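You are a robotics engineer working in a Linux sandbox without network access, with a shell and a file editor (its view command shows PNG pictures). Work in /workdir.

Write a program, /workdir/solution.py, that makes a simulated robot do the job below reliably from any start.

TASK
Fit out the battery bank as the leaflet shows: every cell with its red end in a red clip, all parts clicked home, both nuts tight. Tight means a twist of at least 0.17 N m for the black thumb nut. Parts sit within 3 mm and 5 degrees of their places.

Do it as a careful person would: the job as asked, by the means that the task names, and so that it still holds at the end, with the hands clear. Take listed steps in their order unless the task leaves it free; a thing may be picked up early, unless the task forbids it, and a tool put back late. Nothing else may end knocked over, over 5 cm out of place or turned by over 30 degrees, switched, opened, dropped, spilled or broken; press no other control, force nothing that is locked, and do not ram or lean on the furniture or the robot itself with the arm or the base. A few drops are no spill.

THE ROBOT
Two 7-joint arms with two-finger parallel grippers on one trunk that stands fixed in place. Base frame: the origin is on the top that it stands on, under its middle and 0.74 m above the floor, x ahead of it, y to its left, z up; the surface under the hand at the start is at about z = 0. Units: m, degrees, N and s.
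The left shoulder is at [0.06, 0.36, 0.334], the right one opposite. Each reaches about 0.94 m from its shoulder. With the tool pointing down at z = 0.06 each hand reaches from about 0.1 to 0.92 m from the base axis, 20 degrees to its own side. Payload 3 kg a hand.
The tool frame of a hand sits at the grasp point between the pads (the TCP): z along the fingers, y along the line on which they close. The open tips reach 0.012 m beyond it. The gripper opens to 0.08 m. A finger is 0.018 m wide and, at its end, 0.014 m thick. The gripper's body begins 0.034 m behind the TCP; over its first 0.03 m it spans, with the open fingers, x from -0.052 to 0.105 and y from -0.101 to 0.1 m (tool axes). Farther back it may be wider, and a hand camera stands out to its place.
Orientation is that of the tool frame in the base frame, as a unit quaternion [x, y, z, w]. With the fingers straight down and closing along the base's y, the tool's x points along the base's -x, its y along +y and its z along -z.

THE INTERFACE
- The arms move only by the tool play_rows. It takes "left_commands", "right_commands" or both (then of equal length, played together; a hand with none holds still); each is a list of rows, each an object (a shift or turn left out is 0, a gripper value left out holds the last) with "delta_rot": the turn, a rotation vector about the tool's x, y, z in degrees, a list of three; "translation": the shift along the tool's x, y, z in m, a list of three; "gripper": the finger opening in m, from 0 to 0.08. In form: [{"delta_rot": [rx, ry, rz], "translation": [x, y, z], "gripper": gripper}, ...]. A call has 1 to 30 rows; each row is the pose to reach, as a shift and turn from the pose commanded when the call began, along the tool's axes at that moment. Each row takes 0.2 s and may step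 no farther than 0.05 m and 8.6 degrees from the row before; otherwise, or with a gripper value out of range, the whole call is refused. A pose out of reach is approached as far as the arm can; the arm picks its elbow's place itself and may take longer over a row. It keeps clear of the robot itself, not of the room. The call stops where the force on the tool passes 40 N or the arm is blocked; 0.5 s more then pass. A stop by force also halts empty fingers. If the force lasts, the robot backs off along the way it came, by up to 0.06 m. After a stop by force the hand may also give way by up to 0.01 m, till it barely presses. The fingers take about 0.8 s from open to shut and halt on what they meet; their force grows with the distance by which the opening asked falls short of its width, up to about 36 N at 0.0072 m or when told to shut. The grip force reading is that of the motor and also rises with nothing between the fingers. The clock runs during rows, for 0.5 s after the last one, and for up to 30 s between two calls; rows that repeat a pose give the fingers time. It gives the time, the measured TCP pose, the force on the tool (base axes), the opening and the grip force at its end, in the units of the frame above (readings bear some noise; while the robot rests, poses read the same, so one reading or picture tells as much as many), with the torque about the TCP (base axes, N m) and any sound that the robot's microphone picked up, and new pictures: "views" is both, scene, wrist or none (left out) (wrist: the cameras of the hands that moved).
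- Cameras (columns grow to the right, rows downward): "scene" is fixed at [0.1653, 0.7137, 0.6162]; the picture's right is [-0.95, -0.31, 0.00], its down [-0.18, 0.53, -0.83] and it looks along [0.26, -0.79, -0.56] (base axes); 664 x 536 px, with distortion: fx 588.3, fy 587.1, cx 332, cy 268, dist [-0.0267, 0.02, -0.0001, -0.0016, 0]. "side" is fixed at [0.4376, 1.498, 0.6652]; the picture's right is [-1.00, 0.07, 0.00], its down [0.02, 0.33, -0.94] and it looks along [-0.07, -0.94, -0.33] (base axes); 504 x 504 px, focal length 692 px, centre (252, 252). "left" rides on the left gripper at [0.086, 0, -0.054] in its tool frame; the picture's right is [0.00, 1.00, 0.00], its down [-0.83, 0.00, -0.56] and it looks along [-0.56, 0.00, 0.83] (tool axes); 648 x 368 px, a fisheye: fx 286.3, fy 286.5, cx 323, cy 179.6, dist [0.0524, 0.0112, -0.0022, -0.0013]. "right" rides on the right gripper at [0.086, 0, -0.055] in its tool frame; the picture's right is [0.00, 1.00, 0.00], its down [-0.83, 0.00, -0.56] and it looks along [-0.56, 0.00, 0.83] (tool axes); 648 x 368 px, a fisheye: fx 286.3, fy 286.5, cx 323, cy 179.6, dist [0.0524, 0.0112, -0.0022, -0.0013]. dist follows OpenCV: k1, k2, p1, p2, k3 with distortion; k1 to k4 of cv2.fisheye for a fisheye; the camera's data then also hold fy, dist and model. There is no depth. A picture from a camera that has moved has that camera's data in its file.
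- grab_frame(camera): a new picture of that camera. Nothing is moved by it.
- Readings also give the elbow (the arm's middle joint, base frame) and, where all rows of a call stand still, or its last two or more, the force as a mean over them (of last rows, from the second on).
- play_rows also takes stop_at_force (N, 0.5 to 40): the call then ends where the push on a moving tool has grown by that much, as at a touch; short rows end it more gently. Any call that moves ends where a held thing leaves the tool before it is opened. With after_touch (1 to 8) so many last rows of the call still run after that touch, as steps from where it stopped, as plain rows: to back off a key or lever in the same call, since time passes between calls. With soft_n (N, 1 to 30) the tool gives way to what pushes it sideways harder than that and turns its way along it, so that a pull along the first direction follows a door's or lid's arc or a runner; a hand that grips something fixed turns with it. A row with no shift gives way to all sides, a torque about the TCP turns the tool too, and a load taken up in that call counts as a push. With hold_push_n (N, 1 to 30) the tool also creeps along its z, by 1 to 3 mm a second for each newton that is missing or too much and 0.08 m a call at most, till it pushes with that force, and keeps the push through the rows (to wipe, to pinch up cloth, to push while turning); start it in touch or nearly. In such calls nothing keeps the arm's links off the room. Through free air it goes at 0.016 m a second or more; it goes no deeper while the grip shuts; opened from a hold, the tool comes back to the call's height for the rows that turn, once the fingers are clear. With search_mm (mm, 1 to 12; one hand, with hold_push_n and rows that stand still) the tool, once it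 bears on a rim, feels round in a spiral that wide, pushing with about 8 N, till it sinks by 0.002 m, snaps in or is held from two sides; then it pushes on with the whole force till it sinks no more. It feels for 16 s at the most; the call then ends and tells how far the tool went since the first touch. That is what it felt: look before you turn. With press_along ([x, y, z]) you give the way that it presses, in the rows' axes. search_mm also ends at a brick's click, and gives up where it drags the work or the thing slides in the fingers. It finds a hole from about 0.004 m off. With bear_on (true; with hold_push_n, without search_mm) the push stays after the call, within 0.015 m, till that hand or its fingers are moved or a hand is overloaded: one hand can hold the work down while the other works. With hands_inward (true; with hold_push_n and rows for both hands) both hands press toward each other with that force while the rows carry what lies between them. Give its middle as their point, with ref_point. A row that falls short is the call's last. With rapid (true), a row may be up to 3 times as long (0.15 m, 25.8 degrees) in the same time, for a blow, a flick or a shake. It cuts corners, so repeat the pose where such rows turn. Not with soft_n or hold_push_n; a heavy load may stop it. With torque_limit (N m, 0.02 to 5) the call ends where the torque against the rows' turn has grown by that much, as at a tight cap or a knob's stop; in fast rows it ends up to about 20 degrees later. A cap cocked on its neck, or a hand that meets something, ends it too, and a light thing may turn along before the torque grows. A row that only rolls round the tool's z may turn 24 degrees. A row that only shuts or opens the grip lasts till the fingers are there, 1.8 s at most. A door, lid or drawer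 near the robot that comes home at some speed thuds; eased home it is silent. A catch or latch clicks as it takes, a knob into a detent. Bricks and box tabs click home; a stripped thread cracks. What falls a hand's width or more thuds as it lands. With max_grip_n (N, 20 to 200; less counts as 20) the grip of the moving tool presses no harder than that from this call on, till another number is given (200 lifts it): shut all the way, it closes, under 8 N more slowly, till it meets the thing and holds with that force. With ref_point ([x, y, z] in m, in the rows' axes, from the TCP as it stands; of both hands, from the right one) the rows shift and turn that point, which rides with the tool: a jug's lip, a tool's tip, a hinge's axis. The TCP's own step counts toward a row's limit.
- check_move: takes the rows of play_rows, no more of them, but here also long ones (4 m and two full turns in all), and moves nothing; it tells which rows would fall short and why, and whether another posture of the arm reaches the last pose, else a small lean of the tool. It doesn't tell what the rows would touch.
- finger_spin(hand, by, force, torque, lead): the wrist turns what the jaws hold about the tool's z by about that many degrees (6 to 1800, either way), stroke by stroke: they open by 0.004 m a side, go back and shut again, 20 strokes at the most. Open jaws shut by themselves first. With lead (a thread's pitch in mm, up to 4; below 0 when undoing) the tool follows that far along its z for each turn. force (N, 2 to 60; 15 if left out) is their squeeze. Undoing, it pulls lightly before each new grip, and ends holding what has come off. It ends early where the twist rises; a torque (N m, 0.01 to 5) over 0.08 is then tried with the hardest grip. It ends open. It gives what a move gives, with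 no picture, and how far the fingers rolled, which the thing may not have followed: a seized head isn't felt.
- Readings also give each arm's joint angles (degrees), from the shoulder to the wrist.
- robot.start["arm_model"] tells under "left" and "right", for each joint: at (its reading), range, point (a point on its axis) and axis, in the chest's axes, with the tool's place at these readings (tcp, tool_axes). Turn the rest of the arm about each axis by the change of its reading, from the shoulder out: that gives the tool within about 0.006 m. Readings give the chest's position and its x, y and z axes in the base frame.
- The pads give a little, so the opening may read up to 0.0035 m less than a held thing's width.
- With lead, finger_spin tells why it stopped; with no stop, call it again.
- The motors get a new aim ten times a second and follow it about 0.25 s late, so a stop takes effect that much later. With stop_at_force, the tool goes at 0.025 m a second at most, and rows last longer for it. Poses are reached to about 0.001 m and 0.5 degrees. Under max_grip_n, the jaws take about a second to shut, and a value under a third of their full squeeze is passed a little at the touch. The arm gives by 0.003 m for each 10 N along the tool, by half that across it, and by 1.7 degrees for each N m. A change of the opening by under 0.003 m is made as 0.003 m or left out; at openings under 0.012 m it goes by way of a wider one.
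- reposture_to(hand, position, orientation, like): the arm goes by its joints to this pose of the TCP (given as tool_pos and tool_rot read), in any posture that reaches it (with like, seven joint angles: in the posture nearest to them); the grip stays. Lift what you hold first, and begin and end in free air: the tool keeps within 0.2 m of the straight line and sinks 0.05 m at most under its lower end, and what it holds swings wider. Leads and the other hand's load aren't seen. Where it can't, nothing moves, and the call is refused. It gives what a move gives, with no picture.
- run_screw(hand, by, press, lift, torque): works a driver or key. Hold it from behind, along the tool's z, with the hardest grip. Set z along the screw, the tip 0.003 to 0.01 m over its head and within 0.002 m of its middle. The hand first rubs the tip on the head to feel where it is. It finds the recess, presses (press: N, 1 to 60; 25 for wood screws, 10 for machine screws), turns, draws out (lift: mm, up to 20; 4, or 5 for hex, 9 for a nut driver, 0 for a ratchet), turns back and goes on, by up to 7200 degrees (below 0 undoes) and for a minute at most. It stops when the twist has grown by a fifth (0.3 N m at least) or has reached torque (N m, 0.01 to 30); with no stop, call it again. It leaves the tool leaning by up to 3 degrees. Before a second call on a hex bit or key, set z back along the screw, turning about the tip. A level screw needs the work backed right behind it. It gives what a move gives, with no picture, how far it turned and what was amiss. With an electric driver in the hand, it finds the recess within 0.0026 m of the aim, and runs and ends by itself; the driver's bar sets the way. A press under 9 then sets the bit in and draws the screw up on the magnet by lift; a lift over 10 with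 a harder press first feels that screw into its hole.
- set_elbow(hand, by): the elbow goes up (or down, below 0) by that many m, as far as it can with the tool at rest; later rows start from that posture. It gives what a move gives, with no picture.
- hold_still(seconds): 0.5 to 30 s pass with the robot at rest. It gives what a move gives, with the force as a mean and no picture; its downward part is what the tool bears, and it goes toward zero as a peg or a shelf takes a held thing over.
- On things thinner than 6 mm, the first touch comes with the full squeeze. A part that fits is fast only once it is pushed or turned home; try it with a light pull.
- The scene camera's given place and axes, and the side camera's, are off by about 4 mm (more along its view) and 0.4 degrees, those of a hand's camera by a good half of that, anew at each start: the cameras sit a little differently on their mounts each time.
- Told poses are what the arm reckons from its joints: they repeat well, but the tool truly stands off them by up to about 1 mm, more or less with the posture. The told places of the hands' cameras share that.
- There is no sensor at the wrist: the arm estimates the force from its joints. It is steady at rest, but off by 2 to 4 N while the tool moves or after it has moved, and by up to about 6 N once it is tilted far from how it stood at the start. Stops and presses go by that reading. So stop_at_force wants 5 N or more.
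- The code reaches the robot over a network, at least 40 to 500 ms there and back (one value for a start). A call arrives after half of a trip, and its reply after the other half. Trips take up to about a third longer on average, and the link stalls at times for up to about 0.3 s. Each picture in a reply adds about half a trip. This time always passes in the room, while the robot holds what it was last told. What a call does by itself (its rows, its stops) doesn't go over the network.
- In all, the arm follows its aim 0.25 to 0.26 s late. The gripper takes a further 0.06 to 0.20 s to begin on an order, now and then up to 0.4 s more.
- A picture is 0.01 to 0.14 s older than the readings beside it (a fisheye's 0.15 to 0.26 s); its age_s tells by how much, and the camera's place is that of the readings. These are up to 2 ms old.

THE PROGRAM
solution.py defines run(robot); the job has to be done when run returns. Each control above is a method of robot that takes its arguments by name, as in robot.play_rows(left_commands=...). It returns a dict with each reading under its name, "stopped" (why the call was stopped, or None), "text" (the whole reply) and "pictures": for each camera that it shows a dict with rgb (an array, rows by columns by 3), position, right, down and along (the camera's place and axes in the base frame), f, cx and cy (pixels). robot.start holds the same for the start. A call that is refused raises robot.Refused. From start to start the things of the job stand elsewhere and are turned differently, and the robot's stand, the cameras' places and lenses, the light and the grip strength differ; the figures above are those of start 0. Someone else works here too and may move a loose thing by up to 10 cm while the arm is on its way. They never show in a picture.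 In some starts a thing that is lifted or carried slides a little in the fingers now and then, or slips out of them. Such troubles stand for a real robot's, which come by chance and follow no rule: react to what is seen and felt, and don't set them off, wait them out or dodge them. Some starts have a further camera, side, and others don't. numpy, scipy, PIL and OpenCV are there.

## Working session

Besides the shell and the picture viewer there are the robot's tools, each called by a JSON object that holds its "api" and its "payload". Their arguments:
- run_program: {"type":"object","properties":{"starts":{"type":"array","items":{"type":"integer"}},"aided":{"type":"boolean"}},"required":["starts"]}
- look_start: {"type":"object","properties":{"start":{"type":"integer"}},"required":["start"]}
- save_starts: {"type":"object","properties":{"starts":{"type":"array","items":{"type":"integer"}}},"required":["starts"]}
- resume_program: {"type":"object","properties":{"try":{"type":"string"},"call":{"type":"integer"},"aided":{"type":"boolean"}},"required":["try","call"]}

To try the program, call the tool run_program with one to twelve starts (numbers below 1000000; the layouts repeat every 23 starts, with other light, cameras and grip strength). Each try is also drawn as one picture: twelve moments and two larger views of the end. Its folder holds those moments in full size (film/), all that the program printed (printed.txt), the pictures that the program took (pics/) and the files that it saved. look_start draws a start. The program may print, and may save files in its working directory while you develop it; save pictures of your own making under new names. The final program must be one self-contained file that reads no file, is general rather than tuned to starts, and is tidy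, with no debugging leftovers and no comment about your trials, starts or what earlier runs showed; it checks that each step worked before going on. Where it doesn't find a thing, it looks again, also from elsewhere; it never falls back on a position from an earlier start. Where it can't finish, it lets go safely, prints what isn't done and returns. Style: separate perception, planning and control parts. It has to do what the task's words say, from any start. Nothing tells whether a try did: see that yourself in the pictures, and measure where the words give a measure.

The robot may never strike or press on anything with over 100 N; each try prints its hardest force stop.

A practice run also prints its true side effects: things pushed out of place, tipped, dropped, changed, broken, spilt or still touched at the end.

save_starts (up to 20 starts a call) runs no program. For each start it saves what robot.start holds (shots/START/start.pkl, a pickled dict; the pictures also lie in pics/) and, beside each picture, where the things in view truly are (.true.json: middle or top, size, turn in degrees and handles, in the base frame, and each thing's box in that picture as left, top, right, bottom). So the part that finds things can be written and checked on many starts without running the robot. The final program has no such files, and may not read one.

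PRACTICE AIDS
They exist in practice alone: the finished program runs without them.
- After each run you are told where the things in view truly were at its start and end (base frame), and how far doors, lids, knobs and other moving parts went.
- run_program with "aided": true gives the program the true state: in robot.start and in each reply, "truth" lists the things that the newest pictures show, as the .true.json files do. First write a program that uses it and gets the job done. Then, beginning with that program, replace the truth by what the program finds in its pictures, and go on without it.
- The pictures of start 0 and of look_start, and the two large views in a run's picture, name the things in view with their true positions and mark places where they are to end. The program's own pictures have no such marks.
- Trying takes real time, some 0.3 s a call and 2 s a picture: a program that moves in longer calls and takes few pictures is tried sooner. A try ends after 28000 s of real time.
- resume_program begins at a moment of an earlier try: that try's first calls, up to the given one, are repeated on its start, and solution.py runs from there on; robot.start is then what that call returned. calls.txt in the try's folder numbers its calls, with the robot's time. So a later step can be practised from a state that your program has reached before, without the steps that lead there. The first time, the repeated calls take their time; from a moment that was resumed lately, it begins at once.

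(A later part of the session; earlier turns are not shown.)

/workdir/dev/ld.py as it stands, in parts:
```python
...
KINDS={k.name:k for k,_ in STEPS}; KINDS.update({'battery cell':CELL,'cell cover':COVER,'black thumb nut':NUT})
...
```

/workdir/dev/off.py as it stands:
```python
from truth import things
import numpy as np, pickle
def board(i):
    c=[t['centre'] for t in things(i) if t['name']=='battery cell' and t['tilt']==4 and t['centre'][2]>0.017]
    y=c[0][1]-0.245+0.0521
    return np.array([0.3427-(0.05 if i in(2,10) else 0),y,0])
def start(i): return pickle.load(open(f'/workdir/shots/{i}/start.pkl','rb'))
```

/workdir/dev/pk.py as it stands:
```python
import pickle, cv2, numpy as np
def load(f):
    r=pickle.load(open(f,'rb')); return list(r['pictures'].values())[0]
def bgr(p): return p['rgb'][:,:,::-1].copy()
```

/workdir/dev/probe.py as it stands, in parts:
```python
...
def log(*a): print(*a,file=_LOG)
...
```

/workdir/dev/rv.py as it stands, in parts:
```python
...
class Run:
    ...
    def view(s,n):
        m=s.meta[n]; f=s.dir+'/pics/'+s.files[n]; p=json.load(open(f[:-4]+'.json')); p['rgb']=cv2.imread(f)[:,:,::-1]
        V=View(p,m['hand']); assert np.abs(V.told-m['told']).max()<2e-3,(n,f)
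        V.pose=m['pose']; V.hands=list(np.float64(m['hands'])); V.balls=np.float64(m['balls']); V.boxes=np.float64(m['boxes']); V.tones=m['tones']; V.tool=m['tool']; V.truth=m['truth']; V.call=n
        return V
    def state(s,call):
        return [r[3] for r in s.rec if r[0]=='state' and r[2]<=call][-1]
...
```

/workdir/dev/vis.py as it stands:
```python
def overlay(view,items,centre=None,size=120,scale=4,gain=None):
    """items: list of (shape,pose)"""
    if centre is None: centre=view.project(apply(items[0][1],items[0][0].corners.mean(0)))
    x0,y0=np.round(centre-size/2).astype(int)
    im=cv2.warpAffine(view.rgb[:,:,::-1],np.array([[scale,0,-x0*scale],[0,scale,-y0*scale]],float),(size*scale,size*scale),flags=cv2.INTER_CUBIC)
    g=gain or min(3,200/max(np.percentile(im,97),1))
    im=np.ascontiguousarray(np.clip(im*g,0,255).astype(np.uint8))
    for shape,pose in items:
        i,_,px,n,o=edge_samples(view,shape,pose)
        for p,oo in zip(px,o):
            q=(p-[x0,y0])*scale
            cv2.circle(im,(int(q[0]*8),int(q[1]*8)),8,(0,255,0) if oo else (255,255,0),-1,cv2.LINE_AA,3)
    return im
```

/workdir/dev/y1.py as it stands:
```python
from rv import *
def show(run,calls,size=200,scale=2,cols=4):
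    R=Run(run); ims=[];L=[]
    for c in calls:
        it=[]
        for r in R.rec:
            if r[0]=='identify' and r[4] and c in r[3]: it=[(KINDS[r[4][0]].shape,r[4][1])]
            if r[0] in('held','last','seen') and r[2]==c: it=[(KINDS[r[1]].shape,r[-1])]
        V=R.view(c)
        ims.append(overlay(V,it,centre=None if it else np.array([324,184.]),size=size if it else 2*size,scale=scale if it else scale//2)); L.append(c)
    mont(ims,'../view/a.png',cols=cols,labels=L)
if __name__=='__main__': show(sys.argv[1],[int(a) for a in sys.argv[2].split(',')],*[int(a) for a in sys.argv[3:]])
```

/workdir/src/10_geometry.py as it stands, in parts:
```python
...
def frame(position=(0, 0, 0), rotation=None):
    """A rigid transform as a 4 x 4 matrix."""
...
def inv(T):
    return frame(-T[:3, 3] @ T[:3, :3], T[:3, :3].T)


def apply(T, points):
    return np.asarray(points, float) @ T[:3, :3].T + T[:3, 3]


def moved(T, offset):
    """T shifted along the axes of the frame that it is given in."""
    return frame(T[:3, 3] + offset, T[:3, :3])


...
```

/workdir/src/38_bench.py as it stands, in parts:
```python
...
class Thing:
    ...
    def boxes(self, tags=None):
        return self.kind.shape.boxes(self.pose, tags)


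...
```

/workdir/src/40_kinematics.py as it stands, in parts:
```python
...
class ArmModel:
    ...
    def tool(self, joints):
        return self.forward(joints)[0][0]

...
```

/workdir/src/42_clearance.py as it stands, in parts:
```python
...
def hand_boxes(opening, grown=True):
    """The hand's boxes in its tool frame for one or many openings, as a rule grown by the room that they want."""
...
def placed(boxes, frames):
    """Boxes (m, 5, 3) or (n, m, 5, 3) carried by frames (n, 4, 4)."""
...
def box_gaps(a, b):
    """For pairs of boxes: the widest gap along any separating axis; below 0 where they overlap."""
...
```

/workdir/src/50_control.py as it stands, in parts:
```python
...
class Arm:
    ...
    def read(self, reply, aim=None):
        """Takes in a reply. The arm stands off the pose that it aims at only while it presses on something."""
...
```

```bash
cd /workdir; awk '/=== step 14/,/=== step 15/' runs/019_start14/log.txt | cut -c1-175 | head -48
```

```text
=== step 14 green fuse call 608 t 1475
  #609 1479 repo l  p [ 11.1 195.6 181.8] f [0.8 1.  1.4] w 19.0 [   8   49   60  106  -21   37 -119] 
  #610 1483 repo l  p [-127.8  743.5  227.4] f [ 2.6 -1.7  1.3] w 19.0 [  2 -34  28 165   5  89 -53] 
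  #611 1485 repo l  p [ 26.5 806.1 491.6] f [ 1.2 -0.8  1.6] w 19.0 [  1 -45   0 135   0  90 -44] 
  #612 1488 repo r  p [-164.7 -327.3   93.1] f [-2.4  1.1  1. ] w 40.1 [-54  13 -17 143  -9  36 -97] 
  #614 1492 repo r  p [-194.  -306.2  102. ] f [-1.1 -1.   1.6] w 40.1 [ -62    7  -24  153  -92    4 -169] 
  #616 1497 repo r  p [-136.3 -343.   102.2] f [-1.  2.  1.] w 40.1 [ -79   10    5  149  -35   16 -150] 
inspect green fuse [-162.6 -352.     4.7] -> green fuse [-162.9 -351.2    4.8] cr 1.29 lead 574 err [-0.1  1.5 -0.2] tilt 91/90 4.7s view 617
plan green fuse 30 [('r', 29, 45, 16), ('l', 9, None, False), ('r', 9, 19, 15)] 1.1s
  #618 1501 play r {'grip': 45.0} p [-136.2 -342.9  102.2] f [-1.   2.1  1. ] w 45.1
  #619 1503 repo r  p [-165.7 -352.3   64.9] f [-3.1  1.7  2.2] w 45.1 [ -89   20   11  138   14   35 -146] 
last look green fuse view 620 [ 1.3 -0.6 -0.5] q 0.84 err [ 1.2  1.  -0.6] tilt 91/90
  #621 1507 play r {'stop_at_force': 8, 'n': 6, 'd': array([14.1, -2.1, 48.2])} p [-163.9 -354.8   14.8] f [-1.3  0.9  2.5] w 45.1
  #622 1508 play r {'grip': 0.0} p [-163.9 -354.8   15. ] f [-1.3  0.7  3.1] w 28.1
  #623 1510 play r {'n': 7, 'd': array([-13.4,  -0.1, -48.2])} p [-164.  -354.1   64.5] f [-1.5 -0.8  2.9] w 28.1
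plan green fuse 1 [('r', 29, None, False), ('l', 9, None, False), ('r', 9, 19, 15)] 0.5s
  #624 1513 repo r  p [172.2  -2.5 207.1] f [-0.2 -0.2  3.5] w 28.1 [ -60   -3   40  145   58   47 -135] 
  #625 1516 repo r  p [ 37.8 437.1 246.2] f [-2.1  0.6  3.1] w 28.1 [ -25  -24   63  152  100   56 -125] 
held green fuse view 626 [-2.4 -0.5  1.4 -0.  -0.1 -0.2] q 0.56 err [0.8 3.9 2.2] tilt 127/127 0.6s
  #627 1519 repo l  p [ 39.  501.  282.2] f [-1.5 -0.4  0.9] w 19.0 [ 26 -20   8 156  83  44 -30] 
last look green fuse view 628 [ 0.2 -0.6  0.1] q 0.50 err [1.  3.2 2.3] tilt 127/127
  #629 1523 play l {'stop_at_force': 8, 'n': 6, 'd': array([-1.2,  0.2, 48.1])} p [ 39.8 463.3 252.6] f [ 0.8 -1.  -0.2] w 19.0
  #630 1524 play l {'grip': 0.0} p [ 39.8 463.1 252.9] f [ 0.9 -1.6 -0.2] w 7.9
  #631 1525 play r {'grip': 40.0} p [ 37.8 437.2 246.1] f [-2.6  0.4  3.1] w 40.1
  #632 1527 play r {'n': 6, 'd': array([  0.2,  -0.1, -50. ])} p [ 37.7 398.1 276.2] f [0.  1.6 3.3] w 40.1
plan green fuse 1 [('l', 9, None, False), ('r', 9, 19, 15)] 0.2s
  #633 1530 repo r  p [-16.7 314.6 308.2] f [-2.   0.9  2.8] w 40.1 [-18 -49  43 154  54  80 -81] 
  #634 1532 repo r  p [ 24.2  87.  490.9] f [-2.1  1.2  2.1] w 40.1 [  1 -45   0 135   0  90 -45] 
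  #635 1534 repo l  p [ 36.6 465.4 242.3] f [ 1.3 -2.   0. ] w 1.0 [ 26  -3   3 157 118  70 -12] 
TROUBLE the green fuse has slipped out of the left hand
  #636 1538 repo l  p [ 26.4 806.4 491.3] f [ 0.4 -0.7  1.3] w 1.0 [  0 -45   0 135   0  90 -12] 
  #637 1540 repo r  p [-193.1 -325.5  191.9] f [-1.7  3.7 -0.6] w 40.1 [-39 -11 -34 154 -59  37 -73] 
  #639 1544 repo r  p [ 154.7 -345.6  195.6] f [-2.5  1.5  2.9] w 40.1 [ -39   16   -6  125  -47   22 -113] 
  #641 1547 repo r  p [ 124.3 -261.6  277.9] f [-1.1  0.3  0.8] w 40.1 [ -37   -2   -1  133  -24   40 -109] 
  #642 1549 repo r  p [149.4 185.4 214.6] f [-2.1  0.   1.4] w 40.1 [ -8  -8  23 147  -8  40 -76] 
  #644 1552 repo r  p [162.8 -60.3 210.3] f [-0.5  3.2  0.2] w 40.1 [-22   9   8 124 -13  71 -45] 
  #646 1556 repo r  p [-107.2  -64.3  188.6] f [-1.8  1.   2.7] w 40.1 [-23 -24 -19 164  -7  70  15] 
  #648 1560 repo r  p [-208.7  280.6  189.2] f [-1.1  3.1  3.9] w 40.1 [ 35 -30  41 164  12  76 -12] 
  #650 1564 repo r  p [159.2 218.2 281.4] f [-2.1  1.2  2. ] w 40.1 [  0 -14  20 142 -10  47 -74] 
  #651 1567 repo r  p [ 253.2 -296.8  404.9] f [-0.5  1.   1.2] w 40.1 [ -24    2  -12  120  -30   18 -138] 
  #652 1569 repo r  p [ 249.9 -486.8  199. ] f [0.  1.5 3.6] w 40.1 [ -54   39    6   95  -36   11 -160] 
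  #654 1573 repo r  p [   4.8 -261.4  219.6] f [-1.1  2.2 -0.6] w 40.1 [ -62   -4   18  140  -24   51 -124] 
  #656 1576 repo r  p [-287.  -446.6  185.9] f [-2.5  2.1  0.7] w 40.1 [-76  13  -7 126 -34  52 -66] 
  #658 1580 repo r  p [ 126.8 -188.2  438. ] f [-1.1  2.3 -0.5] w 40.1 [-38 -23   9 133 -26  52 -65] 
  #659 1582 repo r  p [253.6 242.8 251.4] f [-1.6  1.6  2.4] w 40.1 [-12   4  31 130 -35  38 -64] 
  #661 1585 repo r  p [  73.7 -109.1  284.6] f [-1.3  2.7  1.2] w 40.1 [-34 -20  12 147 -20  56 -51] 
  #662 1588 repo r  p [-325.  -157.4  202.5] f [-2.2  1.   2.1] w 40.1 [-68 -22 -24 159 -19  75 -40] 
  #664 1592 repo r  p [ 276.3 -346.7  200.4] f [-1.4 -0.5  4.2] w 40.1 [-43  28   5 107  64  27  63] 
```

```bash
cd /workdir; grep -n "heard" runs/019*/log.txt | grep -v snap | cut -c1-220 | head; cd dev; export OMP_NUM_THREADS=1; python y1.py 019_start14 626,628 200 2 2; python - <<'EOF'
from rv import *
R=Run('019_start14')
for c in sorted(R.meta):
    t=[t for t in R.meta[c]['truth'] if t['name']=='green fuse']
    if t and 620<c<1200: print(c,t[0]['centre'],t[0]['tilt'],end='; ')
EOF
```

```text
runs/019_start0/log.txt:800:  #722 1735 play r {'grip': 60.0} p [ 38.5 -69.6 191.1] f [-0.3  1.6  0.1] w 60.2  {'heard': 'thud'}
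runs/019_start14/log.txt:1275:  #1480 3142 play l {'grip': 20.0} p [ 26.6 806.1 490.6] f [0.4 0.5 1.3] w 19.9  {'heard': 'thud, thud'}
runs/019_start14/log.txt:1419:  #1599 3390 play l {'grip': 60.0} p [ 38.8 462.8 293.6] f [ 0.7 -0.3  0.5] w 60.0  {'heard': 'thud'}
runs/019_start5/log.txt:198:  #182 361 play r {'grip': 60.0} p [108.5 -59.1 194.2] f [ 2.6 -0.2  1.1] w 59.9  {'heard': 'thud'}
runs/019_start5/log.txt:259:  #234 464 repo r  p [ 56.3 187.7 277.8] f [ 1.3  0.6 -0.6] w 13.2 [  -9   54   78  110  -70   36 -181] {'heard': 'thud'}
runs/019_start5/log.txt:428:  #380 722 play r {'grip': 60.0} p [ 34.9 -58.3 195.4] f [ 2.1 -0.8  1.2] w 60.2  {'heard': 'thud'}
runs/019_start5/log.txt:951:  #843 1745 play r {'grip': 60.0} p [ 44.  -63.  187.1] f [ 1.5 -1.5  2.5] w 60.2  {'heard': 'thud'}
626 [0.38, 0.002, 0.242] 127; 628 [0.38, 0.002, 0.242] 127; 638 [0.366, 0.36, 0.472] 180; 640 [0.366, 0.36, 0.472] 180; 643 [0.366, 0.359, 0.472] 180; 645 [0.366, 0.36, 0.472] 180; 647 [0.366, 0.36, 0.472] 180; 649 [0.366, 0.36, 0.472] 180; 653 [0.366, 0.359, 0.472] 180; 655 [0.366, 0.359, 0.472] 180; 657 [0.366, 0.36, 0.472] 180; 660 [0.366, 0.359, 0.472] 180; 663 [0.366, 0.36, 0.472] 180; 665 [0.366, 0.359, 0.472] 180; 667 [0.366, 0.359, 0.472] 180; 670 [0.366, 0.36, 0.472] 180; 674 [0.366, 0.359, 0.472] 180; 677 [0.366, 0.36, 0.472] 180; 680 [0.366, 0.359, 0.472] 180; 683 [0.366, 0.359, 0.472] 180; 685 [0.366, 0.359, 0.472] 180; 687 [0.366, 0.359, 0.472] 180; 689 [0.366, 0.359, 0.472] 180; 692 [0.366, 0.359, 0.472] 180; 695 [0.366, 0.359, 0.472] 180; 698 [0.366, 0.359, 0.472] 180; 705 [0.366, 0.359, 0.472] 180; 708 [0.366, 0.359, 0.472] 180; 710 [0.366, 0.359, 0.472] 180; 713 [0.366, 0.359, 0.472] 180; 723 [0.366, 0.359, 0.472] 180; 730 [0.366, 0.359, 0.472] 180; 733 [0.366, 0.359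, 0.472] 180; 735 [0.366, 0.359, 0.472] 180; 737 [0.366, 0.36, 0.472] 180; 739 [0.366, 0.36, 0.472] 180; 741 [0.366, 0.359, 0.472] 180; 743 [0.366, 0.359, 0.472] 180; 745 [0.366, 0.359, 0.472] 180; 747 [0.366, 0.359, 0.472] 180; 749 [0.366, 0.359, 0.472] 180; 752 [0.366, 0.359, 0.472] 180; 756 [0.366, 0.359, 0.472] 180; 759 [0.366, 0.359, 0.472] 180; 762 [0.366, 0.359, 0.472] 180; 766 [0.366, 0.359, 0.472] 180; 769 [0.366, 0.359, 0.472] 180; 771 [0.366, 0.359, 0.472] 180; 773 [0.366, 0.359, 0.472] 180; 775 [0.366, 0.36, 0.472] 180; 777 [0.366, 0.359, 0.472] 180; 780 [0.366, 0.359, 0.472] 180; 783 [0.366, 0.359, 0.472] 180; 786 [0.366, 0.359, 0.472] 180; 788 [0.366, 0.359, 0.472] 180; 790 [0.366, 0.359, 0.472] 180; 792 [0.366, 0.359, 0.472] 180; 795 [0.366, 0.359, 0.472] 180; 797 [0.366, 0.359, 0.472] 180; 801 [0.366, 0.359, 0.472] 180; 803 [0.366, 0.359, 0.472] 180; 805 [0.366, 0.359, 0.472] 180; 807 [0.366, 0.359, 0.472] 180; 809 [0.366, 0.359, 0.472] 180; 812 [0.366, 0.359, 0.472] 180; 816 [0.366, 0.359, 0.472] 180; 819 [0.366, 0.359, 0.472] 180; 821 [0.366, 0.359, 0.472] 180; 825 [0.366, 0.359, 0.472] 180; 828 [0.366, 0.359, 0.472] 180; 830 [0.366, 0.359, 0.472] 180; 832 [0.366, 0.359, 0.472] 180; 835 [0.366, 0.359, 0.472] 180; 837 [0.366, 0.359, 0.472] 180; 840 [0.366, 0.359, 0.472] 180; 842 [0.366, 0.359, 0.472] 180; 844 [0.366, 0.359, 0.472] 180; 846 [0.366, 0.359, 0.472] 180; 848 [0.366, 0.359, 0.472] 180; 850 [0.366, 0.359, 0.472] 180; 852 [0.366, 0.359, 0.472] 180; 854 [0.366, 0.359, 0.472] 180; 856 [0.366, 0.359, 0.472] 180; 858 [0.366, 0.359, 0.472] 180; 861 [0.366, 0.359, 0.472] 180; 871 [0.366, 0.36, 0.472] 180; 878 [0.366, 0.36, 0.472] 180; 880 [0.366, 0.359, 0.472] 180; 882 [0.366, 0.359, 0.472] 180; 884 [0.366, 0.359, 0.472] 180; 886 [0.366, 0.359, 0.472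] 180; 890 [0.365, 0.36, 0.472] 180; 893 [0.366, 0.36, 0.472] 180; 896 [0.366, 0.359, 0.472] 180; 899 [0.366, 0.36, 0.472] 180; 902 [0.366, 0.36, 0.472] 180; 905 [0.366, 0.36, 0.472] 180; 908 [0.366, 0.36, 0.472] 180; 910 [0.366, 0.359, 0.472] 180; 913 [0.366, 0.36, 0.472] 180; 915 [0.366, 0.359, 0.472] 180; 917 [0.366, 0.36, 0.472] 180; 919 [0.366, 0.359, 0.472] 180; 922 [0.366, 0.36, 0.472] 180; 925 [0.366, 0.359, 0.472] 180; 927 [0.366, 0.36, 0.472] 180; 930 [0.366, 0.36, 0.472] 180; 933 [0.366, 0.36, 0.472] 180; 936 [0.366, 0.359, 0.472] 180; 939 [0.366, 0.359, 0.472] 180; 941 [0.366, 0.359, 0.472] 180; 944 [0.366, 0.359, 0.472] 180; 946 [0.366, 0.359, 0.472] 180; 949 [0.366, 0.359, 0.472] 180; 952 [0.366, 0.359, 0.472] 180; 955 [0.366, 0.36, 0.472] 180; 957 [0.366, 0.36, 0.472] 180; 959 [0.366, 0.359, 0.472] 180; 961 [0.366, 0.359, 0.472] 180; 963 [0.366, 0.359, 0.472] 180; 965 [0.366, 0.36, 0.472] 180; 969 [0.366, 0.359, 0.472] 180; 973 [0.366, 0.359, 0.472] 180; 978 [0.366, 0.359, 0.472] 180; 981 [0.366, 0.359, 0.472] 180; 984 [0.366, 0.359, 0.472] 180; 986 [0.366, 0.359, 0.472] 180; 988 [0.366, 0.359, 0.472] 180; 990 [0.366, 0.359, 0.472] 180; 993 [0.366, 0.359, 0.472] 180; 996 [0.366, 0.359, 0.472] 180; 999 [0.366, 0.36, 0.472] 180; 1002 [0.366, 0.359, 0.472] 180; 1004 [0.366, 0.359, 0.472] 180; 1006 [0.366, 0.359, 0.472] 180; 1008 [0.366, 0.36, 0.472] 180; 1010 [0.366, 0.36, 0.472] 180; 1012 [0.366, 0.36, 0.472] 180; 1015 [0.366, 0.36, 0.472] 180; 1017 [0.366, 0.36, 0.472] 180; 1019 [0.366, 0.359, 0.472] 180; 1022 [0.366, 0.359, 0.472] 180; 1025 [0.366, 0.359, 0.472] 180; 1029 [0.366, 0.359, 0.472] 180; 1032 [0.366, 0.359, 0.472] 180; 1034 [0.366, 0.359, 0.472] 180; 1036 [0.366, 0.359, 0.472] 180; 1038 [0.366, 0.359, 0.472] 180; 1040 [0.366, 0.359, 0.472] 180;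 1042 [0.366, 0.359, 0.472] 180; 1044 [0.366, 0.359, 0.472] 180; 1046 [0.366, 0.359, 0.472] 180; 1048 [0.366, 0.359, 0.472] 180; 1050 [0.366, 0.359, 0.472] 180; 1052 [0.366, 0.359, 0.472] 180; 1054 [0.366, 0.359, 0.472] 180; 1057 [0.366, 0.359, 0.472] 180; 1060 [0.366, 0.359, 0.472] 180; 1062 [0.366, 0.359, 0.472] 180; 1064 [0.366, 0.359, 0.472] 180; 1066 [0.366, 0.359, 0.472] 180; 1069 [0.366, 0.359, 0.472] 180; 1071 [0.366, 0.359, 0.472] 180; 1074 [0.366, 0.359, 0.472] 180; 1078 [0.366, 0.359, 0.472] 180; 1081 [0.366, 0.359, 0.472] 180; 1084 [0.366, 0.359, 0.472] 180; 1086 [0.366, 0.359, 0.472] 180; 1089 [0.366, 0.359, 0.473] 180; 1092 [0.366, 0.359, 0.472] 180; 1095 [0.366, 0.359, 0.472] 180; 1098 [0.366, 0.359, 0.472] 180; 1100 [0.366, 0.36, 0.472] 180; 1102 [0.366, 0.36, 0.472] 180; 1104 [0.366, 0.359, 0.472] 180; 1106 [0.366, 0.359, 0.472] 180; 1109 [0.366, 0.359, 0.472] 180; 1111 [0.366, 0.359, 0.472] 180; 1113 [0.366, 0.359, 0.472] 180; 1115 [0.366, 0.359, 0.472] 180; 1117 [0.366, 0.359, 0.472] 180; 1128 [0.366, 0.359, 0.472] 180; 1136 [0.366, 0.359, 0.472] 180; 1139 [0.366, 0.359, 0.472] 180; 1141 [0.366, 0.359, 0.472] 180; 1144 [0.365, 0.359, 0.472] 180; 1146 [0.366, 0.359, 0.472] 180; 1149 [0.365, 0.36, 0.472] 180; 1151 [0.366, 0.359, 0.472] 180; 1153 [0.366, 0.359, 0.472] 180; 1155 [0.366, 0.359, 0.472] 180; 1158 [0.365, 0.359, 0.472] 180; 1160 [0.366, 0.359, 0.472] 180; 1162 [0.366, 0.359, 0.472] 180; 1166 [0.366, 0.359, 0.472] 180; 1170 [0.366, 0.359, 0.472] 180; 1172 [0.366, 0.359, 0.472] 180; 1176 [0.366, 0.359, 0.472] 180; 1181 [0.366, 0.359, 0.472] 180; 1183 [0.366, 0.359, 0.472] 180; 1186 [0.366, 0.359, 0.472] 180; 1196 [0.365, 0.36, 0.472] 180; 
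```

View /workdir/view/a.png

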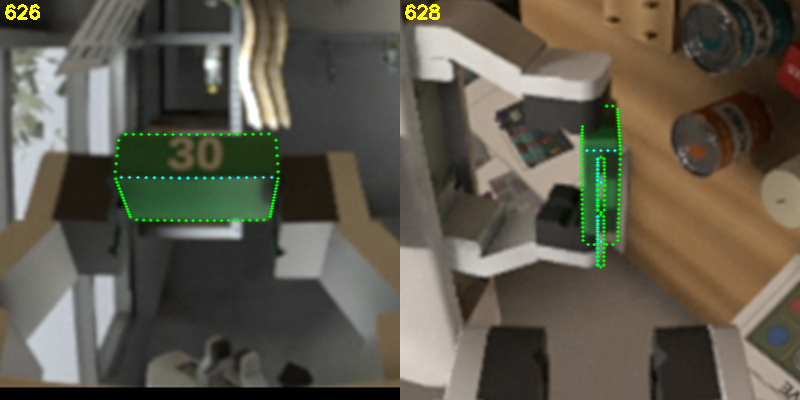

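```bash
cd /workdir; cat > dev/lg.sh <<'EOF'
#!/bin/bash
# lg.sh RUN STEP [lines] [skip] : compact log of a step
awk "/=== step $2 /{f=1} /=== step $(($2+1)) /{f=0} f" /workdir/runs/$1/log.txt | grep -v " repo .*\] *$" | sed -e "s/'stop_at_force'/saf/; s/the force on the tool changed by as much as was asked[^']*/F/; s/array(//; s/'//g; s/  */ /g; s/\[ /[/g" | cut -c1-170 | tail -n +${4:-1} | head -${3:-50}
EOF
chmod +x dev/lg.sh; dev/lg.sh 019_start5 6 34; echo; dev/lg.sh 019_start5 9 24
```

```text
=== step 6 cover call 225 t 447
inspect cover [164.8 -26.6 14.8] -> cover [163. -26.3 24.3] cr 1.19 lead 454 err [-1.1 2.8 11.9] tilt 3/0 4.3s view 227
plan cover 230 [(r, 13, 29, 3), (r, 13, 23, 0)] 0.2s
 #228 454 play r {grip: 28.6} p [113.3 -38.6 99.9] f [0.4 0.5 0. ] w 28.9
last look cover view 230 [-0.4 1.7 -0.3] q 0.67 err [-1.5 4.4 11.6] tilt 3/0
 #231 460 play r {saf: 8, n: 6, d: [4. , -0.7, 50.2])} p [161.7 -22.8 31.7] f [0.5 0.2 2.7] w 28.9
 #232 461 play r {grip: 0.0} p [161.7 -22.8 31.9] f [0.3 0.9 2.2] w 13.2
 #233 463 play r {n: 7, d: [-2.7, 0.8, -49.9])} p [162. -23.3 81.7] f [0.5 -0.1 -1.5] w 13.2
plan cover 1 [(r, 13, None, False), (r, 13, 23, 0)] 0.0s
 #234 464 repo r p [56.3 187.7 277.8] f [1.3 0.6 -0.6] w 13.2 [-9 54 78 110 -70 36 -181] {heard: thud}
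held cover view 236 [1.3 -2.3 2.1 0. -0.8 0.6] q 0.55 err [-1.9 5.3 10. ] tilt 1/3 0.5s
plan cover 1 [(r, 13, None, False), (r, 13, 23, 1)] 0.0s
held cover view 238 [0.9 0.2 5.4 -0. 5.2 -0.5] q 0.54 err [-1.6 7.1 5. ] tilt 5/4 1.2s
plan cover 1 [(r, 13, None, False), (r, 13, 23, 4)] 0.0s
held cover view 240 [-2.7 0.2 0.4 0.1 2.5 -0.2] q 0.63 err [-1. 5.5 4.2] tilt 3/2 0.5s
 #241 472 play r {saf: 8, n: 3, d: [3.8, -0.1, 18.9])} p [1.4 1.8 97.7] f [-0.3 -1.2 4.5] w 13.2
 #242 473 play r {saf: 8, n: 16, d: [3.3, -0.1, 28.6])} p [1.5 2. 97.7] f [-0.4 1.3 1.6] w 13.2 {stopped: F, }
 #243 475 play r {n: 3, d: [-2. , -0.1, -18. ])} p [1.2 1.6 115.2] f [0.3 0.9 1. ] w 13.2
held cover view 244 [-0.5 -0. -0.4 0. 2.8 -0. ] q 0.56 err [-1.2 4.9 3.9] tilt 3/0 0.6s
plan cover 1 [(r, 13, None, False), (r, 13, 23, 10)] 0.0s
held cover view 246 [-2.4 -0.2 0.5 -0. 1.9 0. ] q 0.58 err [-1.6 4. 3.7] tilt 2/3 0.5s
 #247 479 play r {saf: 8, n: 3, d: [5.8, 0.4, 17.9])} p [1.4 6.1 97. ] f [-0.1 2.1 2.8] w 13.2
 #248 482 play r {saf: 8, n: 16, d: [5.6, -0.1, 28. ])} p [0.9 5.9 79.4] f [-0.5 1.6 2.6] w 13.2 {stopped: F, }
 #249 484 play r {n: 5, d: [-7.9, 0.7, -35. ])} p [2.1 3.6 114.6] f [0.6 1.5 -0.2] w 13.2
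held cover view 250 [-0.5 0.1 0.2 -0. 4.2 -0. ] q 0.64 err [-1.4 3.4 3. ] tilt 4/0 0.6s
plan cover 1 [(r, 13, None, False), (r, 13, 23, 16)] 0.0s
held cover view 252 [-0.1 -0. -0. 0. 0. 0. ] q 0.57 err [-0.8 3.8 3.7] tilt 0/4 0.5s
 #253 487 play r {saf: 8, n: 3, d: [5.5, -0.3, 17.7])} p [0.7 7.6 96.7] f [-0.5 2.5 0.1] w 13.2
 #254 490 play r {saf: 8, n: 16, d: [7.6, -0. , 27.2])} p [0.6 6.9 81.8] f [-1.4 1.1 -0.9] w 13.2 {stopped: F, }
 #255 492 play r {n: 5, d: [-10.1, 0.9, -32. ])} p [1.9 4.8 115.7] f [-0.1 -0.1 -1. ] w 13.2
held cover view 256 [-0.2 0.2 0.3 -0. 3.2 -0. ] q 0.60 err [-1.4 3.9 3.1] tilt 3/1 0.5s
 #257 494 play r {saf: 8, n: 3, d: [6.4, -0.7, 18.1])} p [1. 7.8 97. ] f [-1.6 3.2 3.4] w 13.2
 #258 496 play r {saf: 6, n: 16, d: [8.8, 0. , 26.2])} p [0.8 7.4 86.5] f [0.2 3.2 0.1] w 13.2 {stopped: F, }
 #259 503 play r {hold_push_n: 12, search_mm: 3.0, n: 3, d: [0., 0., 0.])} p [0.2 9.1 78.7] f [-0.8 0.1 3.8] w 13.2 {stopped: it sank and bears again, or is held from two

=== step 9 black relay call 402 t 916
inspect black relay [-38.5 -477.7 13.9] -> black relay [-37.2 -477.7 14. ] cr 0.83 lead 155 err [-0. 0.3 0.1] tilt 90/90 5.2s view 409
plan black relay 188 [(r, 28, 44, 15), (l, 28, 38, 15)] 4.8s
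 #410 939 play r {grip: 44.0} p [10.3 -491.9 119.7] f [-0.2 -0.6 2.5] w 43.7
last look black relay view 413 [-1. -1. -0.9] q 0.04 err [-1.1 -0.7 -0.7] tilt 90/90
 #414 948 play r {saf: 8, n: 6, d: [11.7, 0.6, 49. ])} p [-33.2 -475. 35.1] f [0.2 0. 1.1] w 43.7
 #415 949 play r {grip: 0.0} p [-33.3 -474.8 35.1] f [0.2 0.2 1.2] w 27.0
 #416 951 play r {n: 7, d: [-13.2, -0.3, -48.2])} p [-33.6 -474.3 84.8] f [-0.6 -0.1 1.2] w 27.0
plan black relay 1 [(r, 28, None, False), (l, 28, 38, 15)] 0.2s
held black relay view 419 [0.6 -2.1 -0.1 -0.2 0.4 -0.1] q 0.78 err [-1.1 0.5 -1.1] tilt 30/30 0.6s
 #420 958 play l {grip: 39.0} p [25. 305.3 491.2] f [-2.4 1. -1.9] w 39.2
last look black relay view 423 [2. -0.9 1.5] q 0.77 err [0.9 -0.4 0.3] tilt 30/30
 #424 968 play l {saf: 8, n: 6, d: [-1.3, 0.6, 48.5])} p [108.6 -40.9 204.8] f [-1.1 2.5 -0.8] w 39.2 {stopped: F, }
 #425 969 play l {n: 4, d: [-0.1, -1. , -43.9])} p [107.2 -9.8 235.5] f [-0.6 2. -0.9] w 39.2
TROUBLE the left hand got no hold of the black relay
plan black relay 1 [(r, 28, None, False), (l, 28, 38, 15)] 0.2s
held black relay view 429 [0.4 0.3 0.6 -0. -0.4 -0.1] q 0.81 err [-1.5 -0.3 0.2] tilt 45/44 0.5s
last look black relay view 432 [2.3 -0.8 -0.3] q 0.73 err [0.8 -1. -0.1] tilt 45/44
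 #433 983 play l {saf: 8, n: 6, d: [-1.6, 3.6, 49.4])} p [49.3 -41.5 199.8] f [0.6 3.3 -1. ] w 39.2 {stopped: F, }
 #434 985 play l {n: 4, d: [-0.4, -0.7, -43.7])} p [65.8 -10.6 226.4] f [1.2 2.3 -1. ] w 39.2
TROUBLE the left hand got no hold of the black relay
plan black relay 1 [(r, 28, None, False), (l, 28, 38, 15)] 0.2s
held black relay view 438 [-0.4 -0.4 -0. 0. -0.1 0.1] q 0.86 err [-0.9 1.1 -1.3] tilt 10/10 0.6s
last look black relay view 441 [1.6 -0.3 -0.8] q 0.30 err [0.6 0.7 -2.1] tilt 10/10
```

```bash
cd /workdir/dev; export OMP_NUM_THREADS=1; cat > y4.py <<'EOF'
from rv import *
from ld import _M
import re
def study(run,cl,ct):
    """cl: last look view of taker; ct: stop call"""
    R=Run(run); V=R.view(cl); st=R.state(cl); B=st['board']
    held=[r for r in R.rec if r[0]=='held' and r[2]<cl][-1]; last=[r for r in R.rec if r[0]=='last' and r[2]==cl][0]
    k=KINDS[held[1]]; G=held[3]; L=open(R.dir+'/log.txt').read()
    m=re.search(r'#%d .*? p \[(.*?)\].* w ([\d.]+)'%ct,L); p=apply(B,np.array(m[1].split(),float)/1000); w=float(m[2])/1000
    T=frame(p+st['cal'][V.hand][1],V.tool[:3,:3]); P=last[-1]
    wg=np.abs((inv(P)@G)[:3,1])@k.shape.solids[0].size
    a=placed(hand_boxes(w,False),T[None])[0]; b=placed(hand_boxes(wg,False),moved(G,(last[-1]-last[-2])[:3,3])[None])[0]; pb=np.array(k.shape.boxes(P))
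    print(run,ct,k.name,'giver in part',((inv(P)@G)[:3,3]*1000).round(1),(inv(P)@G)[:3,1:3].T.round(2).tolist(),'\n   taker in part',((inv(P)@T)[:3,3]*1000).round(1),(inv(P)@T)[:3,1:3].T.round(2).tolist())
    g=sorted((round(float(box_gaps(a[i:i+1],b[j:j+1])[0]*1000),1),i,j) for i in range(len(a)) for j in range(len(b)))[:3]
    h=sorted((round(float(box_gaps(a[i:i+1],pb[j:j+1])[0]*1000),1),i,j) for i in range(len(a)) for j in range(len(pb)))[:3]
    print('   hands',g,'part',h)
for a in sys.argv[1:]:
    r,c,t=a.split(':'); study(r,int(c),int(t))
EOF
cd ..; dev/lg.sh 019_start5 9 3 25; dev/lg.sh 019_start20 13 22 | grep -A4 "last look" | tail -12; cd dev; python y4.py 019_start5:423:424 019_start5:432:433 019_start5:441:442; python y1.py 019_start5 419,423,432,441 260 2 4
```

```text
 #442 999 play l {saf: 8, n: 6, d: [0.4, 1.5, 51. ])} p [38.9 -49.2 200.8] f [-1.9 1.4 0.1] w 39.2
 #443 1000 play l {grip: 0.0} p [38.7 -49.2 200.8] f [-2.6 2. 0.5] w 27.3
 #444 1001 play r {grip: 39.0} p [38.4 -73.6 198.9] f [2.2 -1.1 2.7] w 39.2
 #457 1156 play l {n: 4, d: [-9.7, -0.7, -40.3])} p [-146.8 -5.4 65.6] f [-0.7 -0.5 0.3] w 45.0
TROUBLE the left hand got no hold of the yellow fuse
inspect yellow fuse [-144.4 -5.2 4.6] -> yellow fuse [-143.8 -5.4 4.7] cr 1.30 lead 391 err [0.8 -0.4 -0.2] tilt 90/90 3.7s view 464
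--
last look yellow fuse view 469 [-1.8 -0. 0.3] q 0.87 err [-1. -0.4 0.1] tilt 90/90
 #470 1184 play r {saf: 8, n: 6, d: [14.6, 0.1, 47.5])} p [-147.5 -3.8 14.8] f [-2. 1.6 2.1] w 45.1
 #471 1186 play r {grip: 0.0} p [-147.5 -3.8 14.8] f [-2. 1.7 2.1] w 28.1
 #472 1188 play r {n: 7, d: [-12.6, -0.3, -48.4])} p [-147.4 -4.3 64.7] f [0.8 2.8 3.1] w 28.1
plan yellow fuse 1 [(r, 29, None, False), (l, 9, 19, 0)] 0.2s
--
last look yellow fuse view 482 [-0.6 -1.4 1.1] q 0.74 err [-0.1 -0.6 1.9] tilt 52/52
 #483 1206 play l {saf: 8, n: 6, d: [0.8, 1. , 50. ])} p [36.2 -38.3 201.6] f [0.8 -2.1 1.7] w 19.9
019_start5 424 black relay giver in part [  0.2 -20.9  17.6] [[1.0, 0.01, -0.0], [-0.01, 0.96, -0.26]] 
   taker in part [ 0.9  5.1 30.9] [[1.0, 0.0, -0.0], [0.0, -0.26, -0.97]]
   hands [(2.2, 5, 5), (2.4, 8, 8), (10.5, 2, 3)] part [(4.7, 8, 0), (6.5, 5, 0), (9.4, 6, 0)]
019_start5 433 black relay giver in part [ -0.2 -21.9  17.7] [[1.0, 0.01, -0.01], [-0.01, 0.97, -0.26]] 
   taker in part [ 1.   5.  31.1] [[1.0, 0.01, -0.01], [-0.01, -0.25, -0.97]]
   hands [(2.7, 8, 8), (3.0, 5, 5), (11.1, 2, 3)] part [(4.5, 8, 0), (6.4, 5, 0), (9.6, 6, 0)]
019_start5 442 black relay giver in part [  0.6 -22.8  19.4] [[1.0, 0.0, -0.0], [-0.0, 0.97, -0.26]] 
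   taker in part [-0.6  3.3 25.6] [[1.0, 0.0, 0.01], [0.01, -0.26, -0.97]]
   hands [(2.6, 5, 5), (2.6, 8, 8), (11.3, 9, 8)] part [(5.0, 5, 0), (6.1, 8, 0), (7.0, 6, 0)]
```

View /workdir/view/a.png

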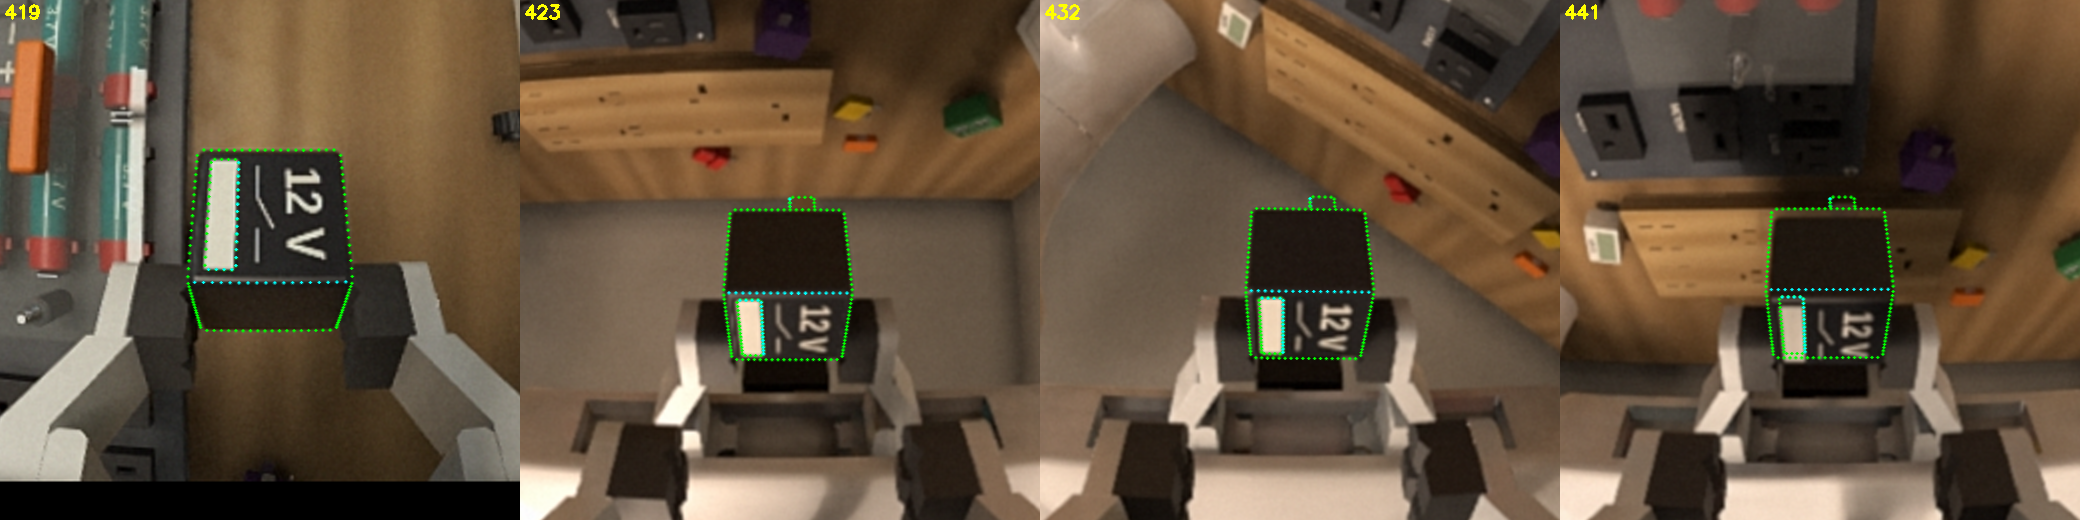

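```bash
cd /workdir; dev/lg.sh 019_start20 13 8; grep -h -B4 "TROUBLE.*no way" runs/019*/log.txt | cut -c1-200 | sed 's/  */ /g' | grep -v "^--" | head -40
```

```text
=== step 13 yellow fuse call 443 t 1125
inspect yellow fuse [-143.3 -4.8 4.6] -> yellow fuse [-144.4 -5.2 4.6] cr 1.18 lead 343 err [0.2 -0.2 -0.3] tilt 91/90 3.4s view 449
plan yellow fuse 18 [(l, 29, 45, 14), (r, 9, 19, 0)] 0.8s
 #451 1143 play l {grip: 45.0} p [23.5 307.7 491. ] f [-0.6 -2. 2.8] w 45.0
last look yellow fuse view 455 [1.8 -0.5 0.3] q 0.81 err [2. -0.7 0.1] tilt 91/90
 #456 1154 play l {saf: 8, n: 6, d: [10.4, 0. , 48.6])} p [-145.9 -4.6 23.8] f [-3.7 -0.1 1.5] w 45.0 {stopped: F, }
 #457 1156 play l {n: 4, d: [-9.7, -0.7, -40.3])} p [-146.8 -5.4 65.6] f [-0.7 -0.5 0.3] w 45.0
TROUBLE the left hand got no hold of the yellow fuse
 #132 REFUSED reposture_to left it found no way there; nothing moved [ -2. 5. 24. 141. 103. 17. -117.]
 #133 REFUSED reposture_to left it found no way there; nothing moved [ 2. 3. 16. 142. 95. 26. -119.]
 #134 REFUSED reposture_to left it found no way there; nothing moved [ 7. -16. 10. 144. 76. 26. -129.]
 #135 REFUSED reposture_to left it found no way there; nothing moved [ 7. -8. 26. 148. 113. 17. -115.]
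TROUBLE the left arm has no way to where it is needed
 #207 REFUSED reposture_to right it found no way there; nothing moved [ 25. 15. -46. 154. -146. -19. -143.]
 #208 441 repo r p [ 189.3 -165.1 313.3] f [-1.1 -1.1 2. ] w 20.2 [ 9 -5 -44 131 -139 -4 -135] 
 #209 REFUSED reposture_to right it found no way there; nothing moved [ 25. 15. -46. 154. -146. -19. -143.]
 #210 442 repo r p [128.8 19.4 202. ] f [ 0.4 -1.7 1. ] w 20.2 [ 14 0 -33 139 -150 -18 -141] 
TROUBLE the right arm has no way to where it is needed
 #215 REFUSED reposture_to right it found no way there; nothing moved [ 80. -52. -65. 158. -58. 10. -21.]
 #216 REFUSED reposture_to right it found no way there; nothing moved [ 66. -23. -52. 125. -75. 3. -55.]
 #217 REFUSED reposture_to right it found no way there; nothing moved [ 50. -43. -53. 145. -86. -10. -70.]
 #218 REFUSED reposture_to right it found no way there; nothing moved [ 49. -39. -40. 139. -87. 16. -72.]
TROUBLE the right arm has no way to where it is needed
 #223 REFUSED reposture_to right it found no way there; nothing moved [ 31. -5. -28. 150. -38. -5. -84.]
 #224 REFUSED reposture_to right it found no way there; nothing moved [ 24. -13. -18. 140. -72. 33. -87.]
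 #225 REFUSED reposture_to right it found no way there; nothing moved [ 17. -10. -4. 150. -9. 17. -83.]
 #226 REFUSED reposture_to right it found no way there; nothing moved [ 16. -12. -33. 141. -59. 9. -98.]
TROUBLE the right arm has no way to where it is needed
 #205 363 repo r p [ 137.6 -186.4 438.8] f [1.3 3.2 1.4] w 23.8 [ 10 -21 18 126 -1 65 -67] 
 #206 365 repo r p [ 23.9 -412.2 490.1] f [-1.2 1.3 1.1] w 23.8 [ 1 -45 -1 135 0 90 -45] 
 #207 366 play l {'grip': 37.2} p [ 23. 308. 490.9] f [-1.4 -1.3 2.7] w 36.9
 #208 369 repo l p [-195.2 279.6 521.1] f [-1.1 -1. 1. ] w 36.9 [-18 -66 -22 149 36 133 -10] 
TROUBLE the left arm has no way to where it is needed
```

```bash
cd /workdir; for r in 0 5 14 20; do echo start $r: $(grep -c REFUSED runs/019_start$r/log.txt) of $(grep -c " repo" runs/019_start$r/log.txt); done; grep -B7 -A1 "#12[0-9] REFUSED" runs/019_start0/log.txt | head -16 | cut -c1-150 | sed 's/  */ /g'; grep -A6 "#135 REFUSED" runs/019_start0/log.txt | cut -c1-150 | sed 's/  */ /g'; echo; grep -B12 "TROUBLE.*no way" runs/019_start20/log.txt | cut -c1-150 | sed 's/  */ /g' | head -9; grep -A5 "TROUBLE.*no way" runs/019_start20/log.txt | cut -c1-150 | sed 's/  */ /g'
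```

```text
start 0: 32 of 305
start 5: 19 of 343
start 14: 92 of 889
start 20: 21 of 283
 #122 259 repo l p [100.7 -4.5 297.2] f [2.7 2.1 2. ] w 79.7 [ 20 -15 25 149 90 13 -42] 
 #123 261 repo l p [-44.4 194.2 75.6] f [-1.5 2.8 0.8] w 79.7 [ 13 12 33 158 126 -17 -85] 
last look cell view 124 [ 1.2 -1.1 -0. ] q -0.15 err [-1.1 1.5 -4.7] tilt 81/27
 #125 264 play l {'stop_at_force': 8, 'n': 6, 'd': array([ 3.9, -4.8, 50.3])} p [-42.7 192.9 24.8] f [2.1 0.9 1.5] w 79.7
 #126 266 play l {'grip': 0.0} p [-42.7 193.2 24.8] f [1.1 1.4 1.1] w 69.4
 #127 268 play l {'n': 7, 'd': array([ -5.1, 4. , -49.6])} p [-42.1 193.8 74.2] f [ 2.1 2.8 -1.3] w 69.4
plan cell 1 [('l', 70, None, False), ('r', 21, 31, 0)] 0.3s
 #128 REFUSED reposture_to left it found no way there; nothing moved [ 8. -24. 9. 132. 85. 14. -121.]
 #129 REFUSED reposture_to left it found no way there; nothing moved [ 1. -9. 32. 146. 94. 11. -87.]
 #130 REFUSED reposture_to left it found no way there; nothing moved [ 1. -14. 21. 134. 81. 32. -131.]
 #135 REFUSED reposture_to left it found no way there; nothing moved [ 7. -8. 26. 148. 113. 17. -115.]
TROUBLE the left arm has no way to where it is needed
plan cell 1 [('l', 70, None, False), ('r', 21, 31, 0)] 0.3s
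 #136 REFUSED reposture_to left it found no way there; nothing moved [ -9. -10. 36. 130. 80. 29. -73.]
 #137 REFUSED reposture_to left it found no way there; nothing moved [ -4. -10. 12. 132. 92. 19. -90.]
 #138 REFUSED reposture_to left it found no way there; nothing moved [ -1. -1. 27. 144. 122. 13. -59.]
 #139 REFUSED reposture_to left it found no way there; nothing moved [ 2. -17. 18. 146. 73. 44. -77.]

 #199 354 play r {'grip': 23.7} p [-36.9 38.8 33.9] f [-1.4 1.9 1.1] w 23.8
 #200 355 play r {'n': 5, 'd': array([ 0.6, -0.1, -40. ])} p [-37. 38.1 73.4] f [-1. 2.1 1.7] w 23.8
confirm cell view 201 [ 0.1 0.8 -0.3 -0.4 0.6 -0.2] q 0.89 True err [ 0.4 -0.1 0. ] tilt 0/2 snap
=== step 5 cell call 201 t 355
 #202 358 repo r p [ 96.1 95.1 193.7] f [0.3 2.8 2.7] w 23.8 [ 19 31 42 106 -40 58 -159] 
 #203 359 repo r p [164. 180.8 89.4] f [-0.9 3.4 0.2] w 23.8 [ 27 53 33 87 -48 41 -150] 
inspect cell [230.8 176.3 15.3] -> cell [231.7 177.5 10.9] cr 1.04 lead 1072 err [ 0.8 -0.2 -0.1] tilt 81/165 1.3s view 204
plan cell 38 [('l', 21, 37, 16), ('l', 21, 24, 15)] 0.1s
 #205 363 repo r p [ 137.6 -186.4 438.8] f [1.3 3.2 1.4] w 23.8 [ 10 -21 18 126 -1 65 -67] 
TROUBLE the left arm has no way to where it is needed
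 #209 375 repo l p [ 28.4 467.3 422. ] f [-3.4 -0.7 2.1] w 36.9 [-31 -40 13 144 -18 74 -91] 
 #210 378 repo l p [265.8 238.9 338.1] f [-1.1 0.1 -0.2] w 36.9 [ -39 -14 45 139 -73 17 -171] 
 #211 379 repo l p [201.8 177.8 100. ] f [-1.6 0.7 0.9] w 36.9 [ -6 17 16 139 -80 14 -144] 
inspect cell [231.7 177.5 10.9] -> cell [230.9 177. 11.5] cr 0.95 lead 1080 err [ 0. -0.6 0.5] tilt 99/165 1.5s view 212
plan cell 58 [('l', 21, 37, 18), ('l', 21, 24, 15)] 0.1s
```

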